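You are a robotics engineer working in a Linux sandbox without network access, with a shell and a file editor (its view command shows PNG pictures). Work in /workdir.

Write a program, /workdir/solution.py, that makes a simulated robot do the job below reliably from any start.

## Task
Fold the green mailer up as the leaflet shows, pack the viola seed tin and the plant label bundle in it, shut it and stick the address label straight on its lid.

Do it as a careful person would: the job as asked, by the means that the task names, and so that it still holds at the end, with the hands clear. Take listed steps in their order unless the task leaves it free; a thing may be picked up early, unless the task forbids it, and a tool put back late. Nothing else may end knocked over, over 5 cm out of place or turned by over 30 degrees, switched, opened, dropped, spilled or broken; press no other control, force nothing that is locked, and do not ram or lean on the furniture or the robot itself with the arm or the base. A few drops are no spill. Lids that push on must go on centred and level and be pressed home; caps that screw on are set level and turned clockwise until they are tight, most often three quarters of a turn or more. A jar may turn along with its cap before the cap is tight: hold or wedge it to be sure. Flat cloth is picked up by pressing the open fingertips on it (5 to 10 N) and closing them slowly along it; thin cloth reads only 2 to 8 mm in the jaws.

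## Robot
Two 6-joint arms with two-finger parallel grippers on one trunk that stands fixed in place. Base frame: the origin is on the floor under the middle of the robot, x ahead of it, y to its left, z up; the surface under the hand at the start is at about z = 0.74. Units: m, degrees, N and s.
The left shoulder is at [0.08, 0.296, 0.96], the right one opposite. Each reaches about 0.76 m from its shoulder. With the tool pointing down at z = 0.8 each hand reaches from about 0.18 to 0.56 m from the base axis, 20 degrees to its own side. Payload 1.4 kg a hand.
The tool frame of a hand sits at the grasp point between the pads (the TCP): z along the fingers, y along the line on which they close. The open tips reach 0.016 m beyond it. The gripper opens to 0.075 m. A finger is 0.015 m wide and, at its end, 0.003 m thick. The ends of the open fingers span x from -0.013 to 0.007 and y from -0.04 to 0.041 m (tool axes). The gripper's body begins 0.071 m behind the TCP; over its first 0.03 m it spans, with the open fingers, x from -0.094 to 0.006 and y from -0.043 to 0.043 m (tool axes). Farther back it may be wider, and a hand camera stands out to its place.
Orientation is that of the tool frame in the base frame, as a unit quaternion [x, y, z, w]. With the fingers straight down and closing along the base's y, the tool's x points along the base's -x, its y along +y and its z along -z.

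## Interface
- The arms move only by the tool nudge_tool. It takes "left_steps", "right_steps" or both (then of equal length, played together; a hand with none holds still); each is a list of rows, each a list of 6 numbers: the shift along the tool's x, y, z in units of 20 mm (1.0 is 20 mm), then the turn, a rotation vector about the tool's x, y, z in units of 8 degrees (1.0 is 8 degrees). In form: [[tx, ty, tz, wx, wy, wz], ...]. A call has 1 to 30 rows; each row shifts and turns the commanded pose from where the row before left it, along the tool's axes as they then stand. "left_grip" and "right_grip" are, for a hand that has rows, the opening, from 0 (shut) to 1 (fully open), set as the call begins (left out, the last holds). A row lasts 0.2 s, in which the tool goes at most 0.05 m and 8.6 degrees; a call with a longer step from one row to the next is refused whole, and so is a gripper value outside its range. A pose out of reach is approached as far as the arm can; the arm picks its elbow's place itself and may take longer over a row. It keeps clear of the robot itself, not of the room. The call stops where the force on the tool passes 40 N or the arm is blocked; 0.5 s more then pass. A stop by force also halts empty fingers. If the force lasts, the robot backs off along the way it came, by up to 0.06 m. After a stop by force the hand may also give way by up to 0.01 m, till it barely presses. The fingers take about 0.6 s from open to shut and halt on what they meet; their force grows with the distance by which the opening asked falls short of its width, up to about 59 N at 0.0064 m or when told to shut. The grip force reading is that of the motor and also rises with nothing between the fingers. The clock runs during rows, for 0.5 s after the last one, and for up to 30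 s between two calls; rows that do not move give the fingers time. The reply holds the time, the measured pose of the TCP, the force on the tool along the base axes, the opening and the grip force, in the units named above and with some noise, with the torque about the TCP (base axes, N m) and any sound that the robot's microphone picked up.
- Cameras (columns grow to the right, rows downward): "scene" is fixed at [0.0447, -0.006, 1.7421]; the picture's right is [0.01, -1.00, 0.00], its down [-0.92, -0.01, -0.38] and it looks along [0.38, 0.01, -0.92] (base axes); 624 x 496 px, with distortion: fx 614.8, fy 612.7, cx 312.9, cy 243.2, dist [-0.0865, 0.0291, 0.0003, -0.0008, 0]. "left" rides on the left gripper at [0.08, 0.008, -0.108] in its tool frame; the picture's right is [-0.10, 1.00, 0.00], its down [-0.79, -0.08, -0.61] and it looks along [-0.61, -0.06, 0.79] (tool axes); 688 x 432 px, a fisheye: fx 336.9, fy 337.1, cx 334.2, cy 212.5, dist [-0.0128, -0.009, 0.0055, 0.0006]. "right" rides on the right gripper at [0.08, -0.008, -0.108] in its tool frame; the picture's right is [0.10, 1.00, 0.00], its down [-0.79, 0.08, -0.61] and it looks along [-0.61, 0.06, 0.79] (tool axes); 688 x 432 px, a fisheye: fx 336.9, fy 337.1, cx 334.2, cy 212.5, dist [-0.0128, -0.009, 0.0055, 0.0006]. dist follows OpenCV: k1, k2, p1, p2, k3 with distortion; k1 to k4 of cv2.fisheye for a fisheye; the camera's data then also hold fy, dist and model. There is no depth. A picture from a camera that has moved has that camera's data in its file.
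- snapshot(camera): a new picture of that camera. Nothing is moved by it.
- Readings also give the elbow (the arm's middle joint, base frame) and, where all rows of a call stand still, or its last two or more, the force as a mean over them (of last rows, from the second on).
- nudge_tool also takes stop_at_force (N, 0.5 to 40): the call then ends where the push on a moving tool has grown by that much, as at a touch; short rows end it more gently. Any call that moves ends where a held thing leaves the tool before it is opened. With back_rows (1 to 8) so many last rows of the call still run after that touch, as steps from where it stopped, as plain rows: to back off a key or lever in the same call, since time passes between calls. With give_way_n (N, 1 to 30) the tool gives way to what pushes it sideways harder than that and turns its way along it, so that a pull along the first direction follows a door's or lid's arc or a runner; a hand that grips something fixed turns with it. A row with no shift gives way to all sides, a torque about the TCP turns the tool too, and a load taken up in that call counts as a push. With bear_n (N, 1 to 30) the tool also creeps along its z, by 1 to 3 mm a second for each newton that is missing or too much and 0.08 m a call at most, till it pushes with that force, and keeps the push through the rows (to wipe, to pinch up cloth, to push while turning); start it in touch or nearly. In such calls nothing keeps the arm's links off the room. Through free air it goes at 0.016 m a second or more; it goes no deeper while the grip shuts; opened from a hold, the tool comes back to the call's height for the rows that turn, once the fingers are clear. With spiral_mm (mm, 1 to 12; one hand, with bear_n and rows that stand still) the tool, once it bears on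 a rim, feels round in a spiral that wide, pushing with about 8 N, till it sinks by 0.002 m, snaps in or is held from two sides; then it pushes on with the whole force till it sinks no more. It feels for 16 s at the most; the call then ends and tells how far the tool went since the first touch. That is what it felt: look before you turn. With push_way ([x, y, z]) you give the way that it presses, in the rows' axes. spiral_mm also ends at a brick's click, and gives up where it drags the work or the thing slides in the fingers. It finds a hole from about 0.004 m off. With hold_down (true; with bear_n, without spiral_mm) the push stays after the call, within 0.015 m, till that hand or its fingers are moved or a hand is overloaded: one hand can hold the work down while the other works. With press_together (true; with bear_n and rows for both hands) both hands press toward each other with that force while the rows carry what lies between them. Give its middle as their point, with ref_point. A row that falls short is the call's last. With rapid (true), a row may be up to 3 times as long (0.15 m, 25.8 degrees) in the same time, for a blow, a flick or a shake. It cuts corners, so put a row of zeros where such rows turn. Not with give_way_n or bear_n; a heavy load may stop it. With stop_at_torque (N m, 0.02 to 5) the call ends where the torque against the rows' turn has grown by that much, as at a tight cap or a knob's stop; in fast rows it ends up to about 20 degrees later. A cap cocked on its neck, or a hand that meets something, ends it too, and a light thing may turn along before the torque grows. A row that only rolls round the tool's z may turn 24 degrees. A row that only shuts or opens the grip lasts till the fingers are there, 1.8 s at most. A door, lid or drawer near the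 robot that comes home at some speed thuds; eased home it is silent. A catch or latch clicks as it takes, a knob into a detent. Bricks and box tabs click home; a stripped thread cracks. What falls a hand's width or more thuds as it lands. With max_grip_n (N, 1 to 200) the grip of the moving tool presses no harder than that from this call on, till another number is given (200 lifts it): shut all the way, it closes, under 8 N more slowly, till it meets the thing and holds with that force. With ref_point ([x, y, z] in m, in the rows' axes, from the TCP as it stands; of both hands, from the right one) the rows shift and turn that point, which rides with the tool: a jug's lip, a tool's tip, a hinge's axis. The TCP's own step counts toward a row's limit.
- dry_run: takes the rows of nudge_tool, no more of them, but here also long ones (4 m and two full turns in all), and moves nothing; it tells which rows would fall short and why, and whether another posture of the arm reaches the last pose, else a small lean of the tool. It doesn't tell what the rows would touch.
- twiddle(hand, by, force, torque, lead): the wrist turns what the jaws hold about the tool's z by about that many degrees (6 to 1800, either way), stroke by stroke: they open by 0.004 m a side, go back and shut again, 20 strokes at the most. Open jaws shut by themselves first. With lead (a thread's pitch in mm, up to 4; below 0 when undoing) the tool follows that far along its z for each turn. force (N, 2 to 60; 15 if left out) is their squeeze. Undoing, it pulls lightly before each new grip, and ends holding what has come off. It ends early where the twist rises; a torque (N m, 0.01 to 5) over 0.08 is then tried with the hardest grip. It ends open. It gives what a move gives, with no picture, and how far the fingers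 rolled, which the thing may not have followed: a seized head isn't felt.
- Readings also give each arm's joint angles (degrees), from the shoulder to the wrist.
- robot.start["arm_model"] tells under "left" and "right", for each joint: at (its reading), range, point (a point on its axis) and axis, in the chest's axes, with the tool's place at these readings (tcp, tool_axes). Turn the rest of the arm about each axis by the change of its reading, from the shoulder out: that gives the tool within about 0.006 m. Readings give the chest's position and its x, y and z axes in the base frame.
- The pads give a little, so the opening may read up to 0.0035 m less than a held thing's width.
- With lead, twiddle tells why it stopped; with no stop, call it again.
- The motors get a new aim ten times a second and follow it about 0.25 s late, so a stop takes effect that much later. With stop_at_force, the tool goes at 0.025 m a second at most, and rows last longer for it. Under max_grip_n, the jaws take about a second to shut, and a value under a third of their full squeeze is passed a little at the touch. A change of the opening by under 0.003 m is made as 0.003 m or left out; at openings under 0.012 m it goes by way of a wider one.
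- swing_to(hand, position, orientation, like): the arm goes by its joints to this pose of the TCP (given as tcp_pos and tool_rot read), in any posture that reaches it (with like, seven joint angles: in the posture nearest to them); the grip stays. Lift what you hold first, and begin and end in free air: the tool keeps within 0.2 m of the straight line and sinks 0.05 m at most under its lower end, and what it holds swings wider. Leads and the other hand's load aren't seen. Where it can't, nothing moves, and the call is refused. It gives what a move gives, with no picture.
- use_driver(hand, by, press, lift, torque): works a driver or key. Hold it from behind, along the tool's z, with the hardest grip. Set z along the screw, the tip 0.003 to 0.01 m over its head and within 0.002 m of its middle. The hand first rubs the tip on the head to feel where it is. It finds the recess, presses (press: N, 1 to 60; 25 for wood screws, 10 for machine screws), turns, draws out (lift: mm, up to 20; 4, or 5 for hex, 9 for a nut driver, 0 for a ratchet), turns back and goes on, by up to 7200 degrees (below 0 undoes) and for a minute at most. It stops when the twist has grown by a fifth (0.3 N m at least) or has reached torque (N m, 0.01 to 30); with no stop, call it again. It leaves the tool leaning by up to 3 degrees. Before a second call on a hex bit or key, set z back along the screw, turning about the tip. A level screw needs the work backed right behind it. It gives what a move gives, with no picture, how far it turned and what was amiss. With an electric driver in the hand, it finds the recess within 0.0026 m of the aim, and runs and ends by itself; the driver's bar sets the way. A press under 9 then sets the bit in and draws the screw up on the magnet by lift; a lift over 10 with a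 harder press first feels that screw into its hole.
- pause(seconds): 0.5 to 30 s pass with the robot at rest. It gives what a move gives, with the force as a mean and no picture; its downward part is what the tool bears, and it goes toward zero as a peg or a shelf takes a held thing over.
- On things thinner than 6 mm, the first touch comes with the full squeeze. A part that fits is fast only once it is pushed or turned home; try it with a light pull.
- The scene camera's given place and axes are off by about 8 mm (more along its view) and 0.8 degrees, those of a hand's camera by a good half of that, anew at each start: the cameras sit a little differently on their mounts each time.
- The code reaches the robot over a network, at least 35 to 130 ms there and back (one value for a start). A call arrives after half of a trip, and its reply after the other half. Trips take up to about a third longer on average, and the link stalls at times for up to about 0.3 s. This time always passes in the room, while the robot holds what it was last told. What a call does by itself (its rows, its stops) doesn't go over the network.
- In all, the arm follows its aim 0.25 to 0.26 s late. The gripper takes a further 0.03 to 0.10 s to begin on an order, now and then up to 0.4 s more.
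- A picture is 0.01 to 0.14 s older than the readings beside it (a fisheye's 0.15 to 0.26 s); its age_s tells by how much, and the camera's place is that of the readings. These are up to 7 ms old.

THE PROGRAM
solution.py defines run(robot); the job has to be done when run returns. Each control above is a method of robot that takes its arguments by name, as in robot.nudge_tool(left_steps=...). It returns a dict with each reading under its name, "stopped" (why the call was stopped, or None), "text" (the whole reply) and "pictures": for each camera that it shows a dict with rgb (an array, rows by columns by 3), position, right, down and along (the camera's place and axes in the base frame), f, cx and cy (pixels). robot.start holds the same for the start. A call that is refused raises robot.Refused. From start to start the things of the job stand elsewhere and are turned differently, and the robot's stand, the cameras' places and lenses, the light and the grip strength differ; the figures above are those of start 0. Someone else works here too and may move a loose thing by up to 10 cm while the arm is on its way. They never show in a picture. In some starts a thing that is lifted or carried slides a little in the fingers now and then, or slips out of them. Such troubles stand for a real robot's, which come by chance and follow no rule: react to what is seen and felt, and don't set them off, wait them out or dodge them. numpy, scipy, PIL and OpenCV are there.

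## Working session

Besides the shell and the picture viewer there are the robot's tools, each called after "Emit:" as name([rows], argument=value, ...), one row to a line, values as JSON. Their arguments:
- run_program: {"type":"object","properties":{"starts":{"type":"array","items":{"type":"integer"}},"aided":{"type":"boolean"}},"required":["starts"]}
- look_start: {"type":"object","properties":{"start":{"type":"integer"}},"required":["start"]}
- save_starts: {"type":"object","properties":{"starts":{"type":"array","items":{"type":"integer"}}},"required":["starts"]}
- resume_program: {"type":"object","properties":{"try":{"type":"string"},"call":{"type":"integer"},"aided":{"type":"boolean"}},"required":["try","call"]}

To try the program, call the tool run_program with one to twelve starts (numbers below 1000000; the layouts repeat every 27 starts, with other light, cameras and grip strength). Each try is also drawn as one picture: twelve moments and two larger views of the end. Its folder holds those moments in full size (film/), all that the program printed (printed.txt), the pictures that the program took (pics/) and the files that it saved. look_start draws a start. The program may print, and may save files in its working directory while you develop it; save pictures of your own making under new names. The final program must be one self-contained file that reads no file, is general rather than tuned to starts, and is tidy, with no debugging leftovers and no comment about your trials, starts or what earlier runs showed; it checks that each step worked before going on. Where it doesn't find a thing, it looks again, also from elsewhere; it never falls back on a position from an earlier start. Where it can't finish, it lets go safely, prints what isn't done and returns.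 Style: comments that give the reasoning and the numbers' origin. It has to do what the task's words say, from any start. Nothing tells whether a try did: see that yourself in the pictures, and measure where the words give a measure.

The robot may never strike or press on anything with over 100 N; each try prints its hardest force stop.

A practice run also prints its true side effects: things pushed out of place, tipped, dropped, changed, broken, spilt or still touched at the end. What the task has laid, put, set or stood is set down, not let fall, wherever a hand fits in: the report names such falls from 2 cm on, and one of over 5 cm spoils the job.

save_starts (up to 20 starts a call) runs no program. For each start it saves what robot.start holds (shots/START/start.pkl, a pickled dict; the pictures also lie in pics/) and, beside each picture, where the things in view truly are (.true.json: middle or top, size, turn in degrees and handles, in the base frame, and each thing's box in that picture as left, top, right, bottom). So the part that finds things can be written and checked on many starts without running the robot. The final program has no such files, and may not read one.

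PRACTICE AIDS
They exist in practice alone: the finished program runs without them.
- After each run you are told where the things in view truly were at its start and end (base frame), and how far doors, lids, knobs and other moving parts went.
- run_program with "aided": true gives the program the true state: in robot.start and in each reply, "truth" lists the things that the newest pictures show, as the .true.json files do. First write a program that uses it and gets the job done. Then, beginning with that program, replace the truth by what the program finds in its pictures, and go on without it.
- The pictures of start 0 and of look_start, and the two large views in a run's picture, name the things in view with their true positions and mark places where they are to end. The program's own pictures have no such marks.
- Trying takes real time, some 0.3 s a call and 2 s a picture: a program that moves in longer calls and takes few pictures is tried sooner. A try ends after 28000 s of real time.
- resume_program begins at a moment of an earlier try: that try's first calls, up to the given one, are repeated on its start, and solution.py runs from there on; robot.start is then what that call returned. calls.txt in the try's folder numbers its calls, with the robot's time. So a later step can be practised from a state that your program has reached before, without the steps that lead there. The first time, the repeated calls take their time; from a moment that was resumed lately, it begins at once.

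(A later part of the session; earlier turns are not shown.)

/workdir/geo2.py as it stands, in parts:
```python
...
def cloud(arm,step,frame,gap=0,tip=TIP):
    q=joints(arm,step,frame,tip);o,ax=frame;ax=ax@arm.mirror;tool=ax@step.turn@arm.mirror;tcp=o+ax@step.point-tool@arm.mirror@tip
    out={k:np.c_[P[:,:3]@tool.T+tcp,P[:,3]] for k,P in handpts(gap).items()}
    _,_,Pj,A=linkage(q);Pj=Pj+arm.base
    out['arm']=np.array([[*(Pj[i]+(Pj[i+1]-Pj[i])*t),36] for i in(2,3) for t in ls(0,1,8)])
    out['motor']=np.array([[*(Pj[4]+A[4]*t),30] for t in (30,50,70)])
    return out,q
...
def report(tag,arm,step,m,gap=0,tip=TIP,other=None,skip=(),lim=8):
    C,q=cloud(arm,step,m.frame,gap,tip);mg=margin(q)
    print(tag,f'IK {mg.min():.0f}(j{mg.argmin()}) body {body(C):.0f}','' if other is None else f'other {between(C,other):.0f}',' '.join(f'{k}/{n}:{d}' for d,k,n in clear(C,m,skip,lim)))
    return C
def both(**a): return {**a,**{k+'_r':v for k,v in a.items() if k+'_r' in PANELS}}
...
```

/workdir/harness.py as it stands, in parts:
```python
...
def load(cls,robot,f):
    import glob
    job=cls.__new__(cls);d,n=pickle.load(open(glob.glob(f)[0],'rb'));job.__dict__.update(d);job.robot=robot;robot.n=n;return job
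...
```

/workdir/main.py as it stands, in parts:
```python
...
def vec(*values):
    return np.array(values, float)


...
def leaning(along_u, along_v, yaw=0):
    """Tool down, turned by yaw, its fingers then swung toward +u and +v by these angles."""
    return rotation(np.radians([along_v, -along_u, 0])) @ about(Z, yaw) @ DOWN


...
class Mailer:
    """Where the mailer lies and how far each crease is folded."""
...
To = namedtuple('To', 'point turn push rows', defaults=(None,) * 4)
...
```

View /workdir/v/a.png

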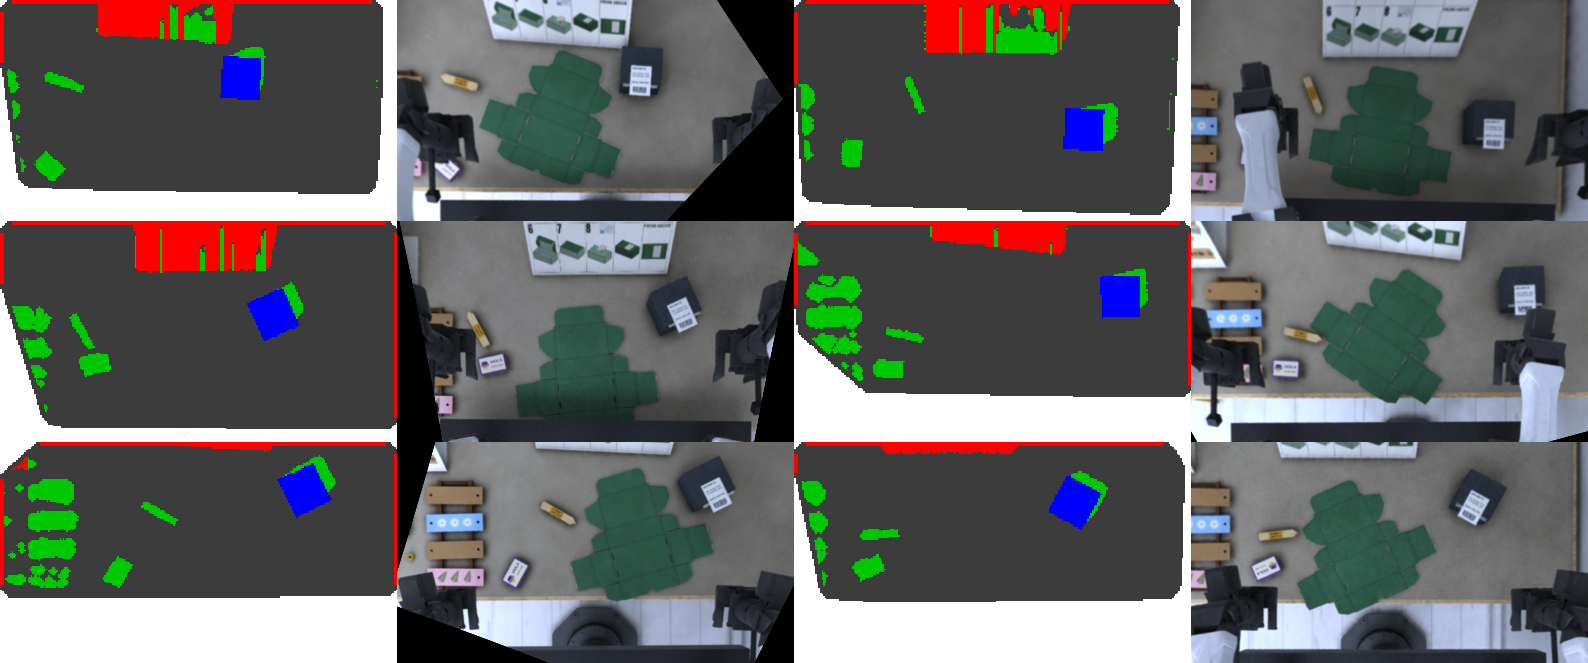

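```bash
cd /workdir; ls runs/086_start18 exp | tr '\n' ' '; echo; cat runs/085_start18/log.txt | cut -c1-170; cat runs/086_start18/log.txt | cut -c1-170
```

```text
exp: e1.py e10.py e11.py e12.py e13.py e14.py e15.py e16.py e17.py e18.py e19.py e2.py e20.py e21.py e22.py e23.py e24.py e25.py e26.py e27.py e28.py e29.py e3.py e30.py e31.py e32.py e33.py e34.py e35.py e36.py e37.py e38.py e39.py e4.py e40.py e41.py e42.py e43.py e44.py e45.py e46.py e47.py e48.py e49.py e5.py e50.py e51.py e52.py e53.py e54.py e55.py e56.py e57.py e58.py e59.py e6.py e7.py e8.py e9.py  runs/086_start18: calls.txt film film.png log.txt logs.pkl looks.pkl pics printed.txt raised.ck seated.ck side1.ck side2.ck solution.py 
57 LOOK [360.9  26.1  10.2] 
64   edge3  | d [0. 0.] 0.0 L[191  94  15][-3 -4  3]g75.1 R[146  42  -1][-4  2 -4]g30.3
66   thrust  | d [0. 0.] 0.0 L[190  90  16][-4 -9  4]g75.1 R[144  38   0][-6 -2 -3]g29.9
68   prised llw=76 | d [-0.  0.] 0.1 L[189  55  65][-4 -8  3]g75.1 R[142  43  -5][-8  3 -8]g30.3
72 LOOK [360.9  26.1  10.3] llw=36
78   under llw=36 | d [1. 0.] -0.1 L[169  97  15][-1 -1  0]g24.1 R[ 1 48 -3][-4  3 -6]g0.0
80   pinched llw=36 | d [1. 0.] -0.1 L[168  95  15][-2 -3  2]g2.7 R[ 1 48 -3][-4  3 -6]g0.0
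82   112 bw=108 llw=-9 | d [-4.  2.] 3.8 L[ 11 106 103][-4  5 -8]g2.4 R[ 0 46 -3][-5  1 -6]g0.0
90 LOOK [357.1  27.2  14.2] bw=58 llw=12
== checkpoint lift call 90 clock 144.0
97 LOOK [391.4   5.5   3.5] bw=54 llw=12
== checkpoint drag call 97 clock 153.5
103   pinched bw=54 llw=22 | d [1. 0.] -0.1 L[109 100  99][-3  0 -2]g2.4 R[  8 141   0][-2  1 -3]g0.0
105   118 bw=116 llw=-16 | d [0. 0.] 0.0 L[ 10 103 103][ 3  2 -5]g2.4 R[  8 141   0][-2  1 -3]g0.0
107   150 bw=140 l=7 lbe=-6 rbe=-6 llw=-28 | d [0. 1.] 0.0 L[-31 100  77][9 1 6]g2.4 R[  8 141  -1][-2  1 -4]g0.0
109   166 bw=144 l=21 lbe=-16 rbe=-16 llw=-27 | d [1. 0.] -0.3 L[-42 100  60][13  2 16]g2.4 R[  8 141   0][-2  1 -3]g0.0
117 LOOK [392.5   5.5   3.5] bw=89 l=4 lbe=-15 rbe=-15 llw=-4
== checkpoint back call 117 clock 208.0
126   edge9 bw=80 lbe=-15 rbe=-15 | d [1. 6.] 1.8 L[-65 103  11][-4  1  0]g75.1 R[18 40  1][-2  0 -2]g75.1
128   thrust bw=80 lbe=-15 rbe=-15 | d [1. 6.] 1.8 L[-65 103  11][-4  0  0]g75.1 R[16 36  2][-4 -4 -1]g75.1
130   prised bw=80 lfe=79 lbe=-15 rbe=-15 | d [1. 6.] 1.9 L[-65  65  60][-4 -4  4]g74.8 R[18 39  1][-2 -1 -2]g75.1
134 LOOK [393.5  11.9   5.4] bw=80 l=4 lfe=38 lbe=-15 rbe=-15 llw=-4
137   under bw=80 lfe=38 lbe=-15 rbe=-15 | d [ 0. -0.] -0.1 L[-90 105  17][-2  1  1]g24.1 R[15 46  1][-2 -1 -2]g75.1
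139   pinched bw=80 lfe=36 lbe=-15 rbe=-15 | d [ 0. -0.] -0.1 L[-91 104  14][-3  0  2]g2.0 R[15 46  1][-2 -1 -2]g75.1
141   104 fw=101 bw=78 lbe=-15 rbe=-15 low=-4 | d [-0. -0.] 1.3 L[-49 108  38][-3  0  3]g2.0 R[15 43  3][-2 -3  0]g74.5
146 LOOK [394.3  12.5   6.4] fw=51 bw=78 l=4 lfe=23 lbe=-15 rbe=-15 llw=-4
150   pinched fw=51 bw=78 lfe=18 lbe=-15 rbe=-15 | d [ 1. -0.] -0.2 L[-70 106  31][ 1 -1  0]g2.0 R[14 46  2][-1 -2 -1]g74.8
152   top fw=136 bw=78 lfe=-29 lbe=-15 rbe=-15 | d [-1. -1.] 0.7 L[-34 102  32][-10  -3   8]g6.5 R[20 45  2][ 4 -2 -1]g75.1
159 LOOK [399.7  15.2   3.9] fw=85 bw=76 l=4 lfe=-5 rfe=-7 lbe=-15 rbe=-15 llw=-4
== checkpoint front call 159 clock 292.0
165   front_ear fw=72 bw=76 l=4 lfe=153 rfe=-7 lbe=-15 rbe=-15 | d [-0. -0.] -0.1 L[-39  62  27][-5 -1 -1]g0.0 R[ 9 57  4][-1  2  1]g40.8
171 LOOK [399.6  14.9   3.9] fw=72 bw=76 l=4 lfe=153 rfe=-7 lbe=-15 rbe=-15 llw=-4
174   back_ear fw=72 bw=68 l=4 lfe=92 rfe=-7 lbe=162 rbe=-15 | d [ 0. -0.] -0.2 L[54 59 32][7 1 3]g0.0 R[10 57  4][0 2 1]g40.8
180 LOOK [400.4  15.    3.9] fw=72 bw=68 l=4 lfe=92 rfe=-7 lbe=162 rbe=-14 llw=-4
== checkpoint ears1 call 180 clock 351.3
186 LOOK [400.7  14.8   3.8] fw=72 bw=68 l=4 lfe=90 rfe=-7 lbe=98 rbe=-14 llw=-4
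189   front_ear fw=69 bw=68 lfe=90 rfe=165 lbe=98 rbe=-14 | d [ 0. -0.] -0.1 L[ 8 34  7][1 0 4]g40.8 R[-45  60  31][-5 -3 -1]g0.0
195 LOOK [401.2  14.6   3.5] fw=69 bw=68 l=4 lfe=90 rfe=100 lbe=98 rbe=-14 llw=-4
198   back_ear fw=69 bw=64 lfe=90 rfe=100 lbe=98 rbe=171 | d [0. 0.] 0.1 L[ 8 34  7][1 0 4]g40.8 R[60 59 32][9 1 3]g0.0
204 LOOK [402.1  14.4   3.5] fw=69 bw=67 l=4 lfe=90 rfe=100 lbe=98 rbe=103 llw=-4
== checkpoint ears2 call 204 clock 415.3
210 LOOK [402.2  14.9   3.7] fw=69 bw=68 l=4 lfe=89 rfe=99 lbe=98 rbe=103 llw=-4
212   seat fw=93 bw=68 lfe=89 rfe=99 lbe=98 rbe=103 | d [ 1. -0.] -0.7 L[-59  63  47][-3  1  0]g0.0 R[ 8 34  4][0 0 1]g41.1
216 LOOK [403.8  14.9   3. ] fw=86 bw=68 l=4 lfe=89 rfe=99 lbe=98 rbe=103 llw=-4
220   pinched fw=86 bw=67 l=4 lfe=89 rfe=99 lbe=98 rbe=103 llw=13 | d [ 0. -0.] -0.1 L[ 89 100 109][ 0 -2 -3]g2.4 R[ 7 34  4][1 0 1]g41.1
222   seat fw=86 bw=87 l=15 lfe=89 rfe=99 lbe=98 rbe=103 llw=-10 | d [-3.  1.] 3.2 L[ 40 104 114][ 5  2 -3]g2.4 R[ 6 33  4][ 0 -1  1]g41.1
228 LOOK [400.7  15.9   6.3] fw=86 bw=86 l=6 lfe=89 rfe=99 lbe=98 rbe=103 llw=-5
== checkpoint seated call 228 clock 451.9
234   edge5 fw=86 bw=86 l=6 lfe=89 rfe=99 lbe=98 rbe=103 llw=-5 | d [0. 0.] 0.0 L[  5 183  15][-4 -1  1]g75.1 R[ 8 34  4][ 0 -1  1]g41.1
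236   thrust fw=86 bw=86 l=6 lfe=89 rfe=99 lbe=98 rbe=103 llw=-5 | d [0. 0.] 0.0 L[  5 180  15][-3 -3  1]g75.1 R[ 7 30  5][ 0 -5  2]g41.5
238   prised fw=86 bw=86 l=6 lfe=89 rfe=99 lbe=98 rbe=103 llw=-5 liw=13 | d [ 0. -0.] 0.0 L[  4 121  90][ -4 -11   0]g75.1 R[ 9 34  4][ 1 -1  1]g41.1
242 LOOK [400.8  15.8   6.3] fw=86 bw=86 l=6 lfe=89 rfe=99 lbe=98 rbe=103 llw=-5 lwt=3 liw=13
246   pinched fw=86 bw=86 l=6 lfe=89 rfe=99 lbe=98 rbe=103 llw=-5 lwt=10 liw=24 | d [0. 1.] 0.2 L[ -2 191  27][-2 -1  1]g2.4 R[ 9 33  5][ 1 -2  2]g41.1
248   up fw=86 bw=86 l=6 lfe=89 rfe=99 lbe=98 rbe=103 llw=-5 low=75 lwt=5 liw=13 | d [ 2. -1.] -1.0 L[  1  99 113][1 6 5]g2.4 R[10 33  6][ 2 -2  3]g41.1
253 LOOK [402.5  17.    5.8] fw=86 bw=86 l=6 lfe=89 rfe=99 lbe=98 rbe=103 llw=-5 low=36 lwt=5 liw=13
== checkpoint raised call 253 clock 481.1
259 LOOK [403.3  18.    6.2] fw=86 bw=86 l=6 lfe=89 rfe=99 lbe=98 rbe=103 llw=-5 low=36 lwt=5 liw=13
262   arc fw=86 bw=87 l=5 lfe=90 rfe=99 lbe=98 rbe=103 llw=-5 low=90 lwt=66 liw=38 | d [ 0. -0.] -0.1 L[ 3 74 51][-1  2 -5]g50.3 R[  0 131   7][2 0 4]g40.8
265   down fw=86 bw=86 l=5 lfe=90 rfe=99 lbe=90 rbe=103 llw=-5 low=90 lwt=98 liw=51 | d [ 0. -0.] 0.0 L[ 4 72 23][ 4 -5  6]g36.0 R[  0 131   7][2 0 4]g40.8
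267   squeezed fw=86 bw=86 l=5 lfe=90 rfe=99 lbe=90 rbe=103 llw=-5 low=90 lwt=70 liw=111 | d [ 1. -0.] 0.0 L[ 5 86 24][ 5 -4  9]g8.5 R[  0 131   7][2 0 4]g40.8
270   10 fw=86 bw=86 l=5 lfe=90 rfe=99 lbe=90 rbe=103 llw=-5 low=90 lwt=74 liw=106 | d [ 1. -0.] 0.0 L[ 4 87 22][ 4 -3  8]g9.2 R[  1 131   7][2 0 4]g40.8
  ! 271 heard: click, click
272   16 fw=87 bw=87 l=5 lfe=90 rfe=99 lbe=90 rbe=103 llw=-5 low=90 lwt=82 liw=98 | d [ 1. -0.] -0.0 L[ 2 88 11][ 2 -2 -3]g9.5 R[  0 131   7][2 0 4]g40.8
274   22 fw=88 bw=89 l=5 lfe=90 rfe=99 lbe=90 rbe=103 llw=-5 low=90 lwt=82 liw=98 | d [ 1. -0.] 0.0 L[-2 90  3][ -2   0 -11]g9.2 R[  0 131   7][2 0 4]g40.8
== checkpoint side1 call 275 clock 507.4
280 LOOK [398.4  20.9   6.3] fw=88 bw=88 l=4 lfe=90 rfe=99 lbe=90 rbe=103 llw=-4 low=90 lwt=82 liw=98
288   edge9 fw=88 bw=88 l=4 lfe=90 rfe=99 lbe=90 rbe=103 llw=-4 low=90 lwt=82 liw=98 | d [-1. 13.] -0.3 L[ 1 98  7][ -4  11 -10]g8.8 R[  3 174  15][ -5 -10   1]g75.1
290   thrust fw=88 bw=88 l=4 lfe=90 rfe=99 lbe=90 rbe=103 llw=-4 low=90 lwt=82 liw=98 | d [-2. 12.] -0.0 L[-2 96  8][-6 10 -9]g8.8 R[  3 174  15][-5 -9  1]g75.1
292   prised fw=87 bw=89 l=4 lfe=90 rfe=99 lbe=90 rbe=103 llw=-4 low=90 row=12 lwt=82 rwt=47 liw=98 riw=14 | d [-3. 13.] 0.2 L[-2 98  7][ -6  11 -10]g8.8 R[  4 130  85][-
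296 LOOK [394.4  32.8   6.5] fw=88 bw=88 l=5 lfe=90 rfe=99 lbe=90 rbe=103 llw=-4 low=90 lwt=82 rwt=19 liw=99
300   pinched fw=88 bw=88 l=6 lfe=90 rfe=99 lbe=90 rbe=103 llw=-4 low=90 lwt=82 rwt=28 liw=99 riw=8 | d [-0. -2.] 0.2 L[ 1 83  8][-7  9 -9]g8.8 R[  2 194  26][2 2 0]g2.4
302   up fw=82 bw=86 l=8 lfe=90 rfe=99 lbe=90 rbe=103 llw=-4 low=90 row=82 lwt=82 rwt=11 liw=98 riw=-4 | d [2. 2.] 1.7 L[ 1 84  8][-7 10 -9]g9.5 R[  6  97 117][6 5 9]g2.7
307 LOOK [393.1  29.4   7.1] fw=88 bw=88 l=4 lfe=90 rfe=99 lbe=90 rbe=103 llw=-4 low=90 row=39 lwt=81 rwt=18 liw=99
310   arc fw=88 bw=88 l=4 lfe=90 rfe=99 lbe=90 rbe=103 llw=-4 low=90 row=90 lwt=81 rwt=94 liw=99 riw=11 | d [-1.  0.] -0.2 L[ 1 85  8][-9  8 -9]g8.8 R[ 0 77 45][ -3   6 -
313   down fw=88 bw=89 l=4 lfe=90 rfe=93 lbe=90 rbe=94 llw=-4 low=90 row=90 lwt=81 rwt=99 liw=99 riw=48 | d [-2.  1.] -0.7 L[ 0 87  7][-10   9 -10]g8.8 R[ 4 78 24][5 1 7]
315   squeezed fw=89 bw=89 lfe=90 rfe=90 lbe=90 rbe=90 llw=-4 low=90 row=90 lwt=82 rwt=69 liw=99 riw=111 | d [-2.  5.] 0.1 L[ 0 89  7][-11  12 -10]g8.8 R[ 7 89 26][ 7 -1 
  ! 317 heard: click, click
318   10 fw=88 bw=89 lfe=90 rfe=90 lbe=90 rbe=90 llw=-4 low=90 row=90 lwt=82 rwt=81 liw=99 riw=100 | d [-2.  4.] 0.2 L[ 0 89  7][-11  12 -10]g8.8 R[ 5 89 22][ 5 -1  8]g9.
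320   16 fw=89 bw=89 l=4 lfe=90 rfe=90 lbe=90 rbe=90 llw=-4 low=90 row=90 lwt=82 rwt=82 liw=99 riw=99 | d [-2.  4.] 0.2 L[-1 89  7][-11  12 -10]g8.8 R[ 3 89 14][ 3 -1  0]
322   22 fw=88 bw=89 l=4 lfe=90 rfe=90 lbe=90 rbe=90 llw=-4 low=90 row=90 lwt=82 rwt=84 liw=99 riw=96 | d [-2.  4.] -0.1 L[-1 89  7][-11  11 -10]g8.8 R[-1 92  1][ -1   2 
== checkpoint side2 call 323 clock 563.3
326 LOOK [389.7  32.2   6.9] fw=88 bw=88 l=5 lfe=90 rfe=90 lbe=90 rbe=90 llw=-4 low=90 row=90 lwt=82 rwt=84 liw=99 riw=96
```

```bash
cd /workdir; cat runs/086_start18/solution.py; echo; tail -12 runs/089_start18/solution.py; tail -14 runs/090_start18/solution.py; cat runs/090_start18/log.txt | sed 's/fw=.*riw=[0-9]*//' | cut -c1-150
```

```text
import sys;sys.path.insert(0,'/workdir')
from harness import *
def run(robot):
    spy=Spy(robot)
    def f():
        j=load(dev(Folder),spy,'/workdir/runs/085*/ears2.ck');L,R=j.arms
        j.unpin(L,To(vec(-10,70,95)),READY)
        j.pin(R,8,33,leaning(34,-6),12,via=[To(vec(-30,150,100),leaning(34,-6)),To(vec(-20,33,90))]);j.look()
        j.seat_front_wall(L);j.look();j.seat_back_wall(L);j.look();save(j,'seated')
        for i in range(3):
            if j.angles(L)['top']+j.angles(L)['inner']<12: j.prise_side(L)
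        j.raise_side(L);save(j,'raised')
        j.pin(R,0,130,leaning(32,-12),12,via=[To(vec(-25,40,90)),To(vec(-25,130,90))]);j.look()
        j.roll_side(L);save(j,'side1')
        j.unpin(R);j.ready(R);j.look()
        for i in range(3):
            if j.angles(R)['top']+j.angles(R)['inner']<12: j.prise_side(R)
        j.raise_side(R);j.roll_side(R);save(j,'side2');j.look()
    guard(spy,f)

        j.look()
        for th in (TIN,BUNDLE):
            for i in range(3):
                try: j.stow(th,j.pick(th,j.true_frame(th.name)));break
                except Lost: spy.say('lost',spy.clock,j.at(L))
                finally: j.ready(L);j.look();j.tell(th.name)
        j.tell(TIN.name);save(j,'packed')
        j.grip_side(R,0);j.slide(R,(370,30,0));j.go(R,To(push=-14*Z));j.look();save(j,'held')
        j.fold_tuck(L);save(j,'tucked');j.fold_wing(L);j.leave_side(R);j.ready(R);j.look()
        j.grip_side(L);j.look();j.fold_wing(R);j.leave_side(L);j.ready(L);j.look();save(j,'winged')
        j.tuck_in(L);save(j,'in');j.press_lid(L);save(j,'shut')
    guard(spy,f)
import sys;sys.path.insert(0,'/workdir')
from harness import *
def run(robot):
    spy=Spy(robot)
    def f():
        j=load(dev(Packer),spy,'/workdir/runs/089*/packed.ck');L,R=j.arms
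        j.grip_side(R,0);j.slide(R,(400,20,0));j.go(R,To(push=-14*Z));j.look();save(j,'held')
        j.fold_tuck(L);save(j,'tucked');j.fold_wing(L);j.leave_side(R);j.ready(R);j.look()
        j.grip_side(L);j.look();j.fold_wing(R);j.slide(L,(375,30,0));j.leave_side(L);j.ready(L);j.look();save(j,'winged')
        j.tuck_in(L);save(j,'in');j.press_lid(L);save(j,'shut')
    guard(spy,f)
388 LOOK [397.   24.6   0.7] 
== checkpoint held call 388 clock 652.7
392   pinched l=8 tf=13 | d [ 2. -0.] -1.2 L[ 30  52 197][-4 -3  1]g3.4 R[-14  93  26][-4  0 -7]g8.8
394   100 tf=82 | d [ 5. -1.] -3.3 L[  5  53 166][-10  -2   8]g6.1 R[-14  93  27][-3  0 -6]g9.2
396   top l=-0 tf=110 rwt=95 riw=86 | d [-8. -1.] -3.0 L[  2  54 167][-28  -1  29]g8.5 R[-19  94  26][-8  2 -7]g9.2
403 LOOK [398.5  23.1   0.3] l=5 llw=4
== checkpoint tucked call 403 clock 697.4
406   wing l=-1 tf=66 llw=163 | d [ 2. -0.] -0.7 L[ 42  46 120][9 0 7]g0.0 R[-14  94  20][ -3   2 -13]g8.8
411 LOOK [399.7  22.7  -0.6] l=3 llw=98
417 LOOK [398.8  24.2  -2.2] 
424 LOOK [399.2  24.2  -2.5] llw=88
427   wing l=-2 rlw=168 | d [-0. -0.] -0.3 L[-14  87  29][ 1 -3 -1]g8.8 R[ 47  49 121][12  2  7]g0.0
432 LOOK [401.1  23.8  -2.1] l=2 rlw=101
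440 LOOK [371.2  28.6  -0.5] 
== checkpoint winged call 440 clock 774.7
443   press l=18 tf=116 | d [1. 0.] 0.0 L[ 25   5 149][-13   1  -9]g39.8
445   43 l=26 tf=113 rwt=92 | d [1. 0.] 0.2 L[ -4   5 129][6 0 3]g40.1
  ! 446 stopped in row 3 (left hand): the held thing left the tool; the commanded pose is now the measured one
448   fork l=46 tf=116 | d [2. 0.] 0.0 L[-18   5 114][-5  1 -1]g26.9
450   60 l=60 | d [2. 0.] -0.1 L[-28   6  98][-5  1 -2]g26.5
452   in l=78 tf=107 | d [5. 0.] 0.0 L[-33   6  72][-4  1 -6]g26.5
457 LOOK [368.9  30.2   1.5] l=74 tf=101
== checkpoint in call 457 clock 797.0
460   pressed l=92 tf=88 | d [-0.  0.] 0.0 L[-31  11  59][-1  1 -4]g0.0
465 LOOK [368.7  30.3   1.6] 
== checkpoint shut call 465 clock 817.6
```

```bash
cd /workdir; python - <<'E'
import pickle
L=pickle.load(open('runs/087_start18/logs.pkl','rb'))
for i,l in enumerate(L):
    if 'left the tool' in l[2]['text']: print(L[i-1][0],L[i-1][2].get('left_finger_gap'),l[2]['left_finger_gap'],l[2]['stopped'],l[2]['text'][:300])
from geo2 import *
for an in(both(back=46),both(back=88,front=85),both(back=70,front=70,front_ear=95,back_ear=95),both(back=88,front=88,front_ear=90,back_ear=90)):
  m=Mailer((400,0,0),an)
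  for turn in((10,-15,-60),(20,-15,-60),(20,-20,-75),(10,-20,-90),(-5,-20,-90)):
    st=To(vec(0,135,3),leaning(*turn));C=cloud(RA,st,m.frame)[0]
    report(str(turn),LA,st,m,other=C,lim=15)
  print()
E
```

```text
nudge_tool 0.0211 0.0 stopped in row 5 (left hand): the held thing left the tool; the commanded pose is now the measured one clock: 623.3
left_tcp_pos: [0.3135, 0.2079, 0.8428]
left_tool_rot: [0.417, 0.909, -0.015, -0.025]
left_force: [0.1, 0.0, 0.0]
left_wrist_torque: [0.04, 0.01, 0.04]
left_finger_gap: 0.0
left_grip_force: 44.9
left_joint angles: [23.0, 18.6, 0.0, 115.9, 48.4, 88.3, -26.2]
left_elbow: [0.156, 0.259, 1.2
(10, -15, -60) IK 57(j2) body 159 other 119 
(20, -15, -60) IK 46(j2) body 141 other 119 
(20, -20, -75) IK 41(j2) body 163 other 138 
(10, -20, -90) IK 50(j2) body 181 other 155 
(-5, -20, -90) IK 49(j5) body 212 other 157 

(10, -15, -60) IK 57(j2) body 159 other 119 body/wing:-1 motor/tuck:13 body/lid:14
(20, -15, -60) IK 46(j2) body 141 other 119 body/wing:9
(20, -20, -75) IK 41(j2) body 163 other 138 
(10, -20, -90) IK 50(j2) body 181 other 155 
(-5, -20, -90) IK 49(j5) body 212 other 157 body/wing:0 body/lid:2

(10, -15, -60) IK 57(j2) body 159 other 119 
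(20, -15, -60) IK 46(j2) body 141 other 119 
(20, -20, -75) IK 41(j2) body 163 other 138 
(10, -20, -90) IK 50(j2) body 181 other 155 
(-5, -20, -90) IK 49(j5) body 212 other 157 

(10, -15, -60) IK 57(j2) body 159 other 119 body/wing:-1 motor/tuck:13 body/lid:14
(20, -15, -60) IK 46(j2) body 141 other 119 body/wing:9
(20, -20, -75) IK 41(j2) body 163 other 138 
(10, -20, -90) IK 50(j2) body 181 other 155 
(-5, -20, -90) IK 49(j5) body 212 other 157 body/wing:0 body/lid:2
```

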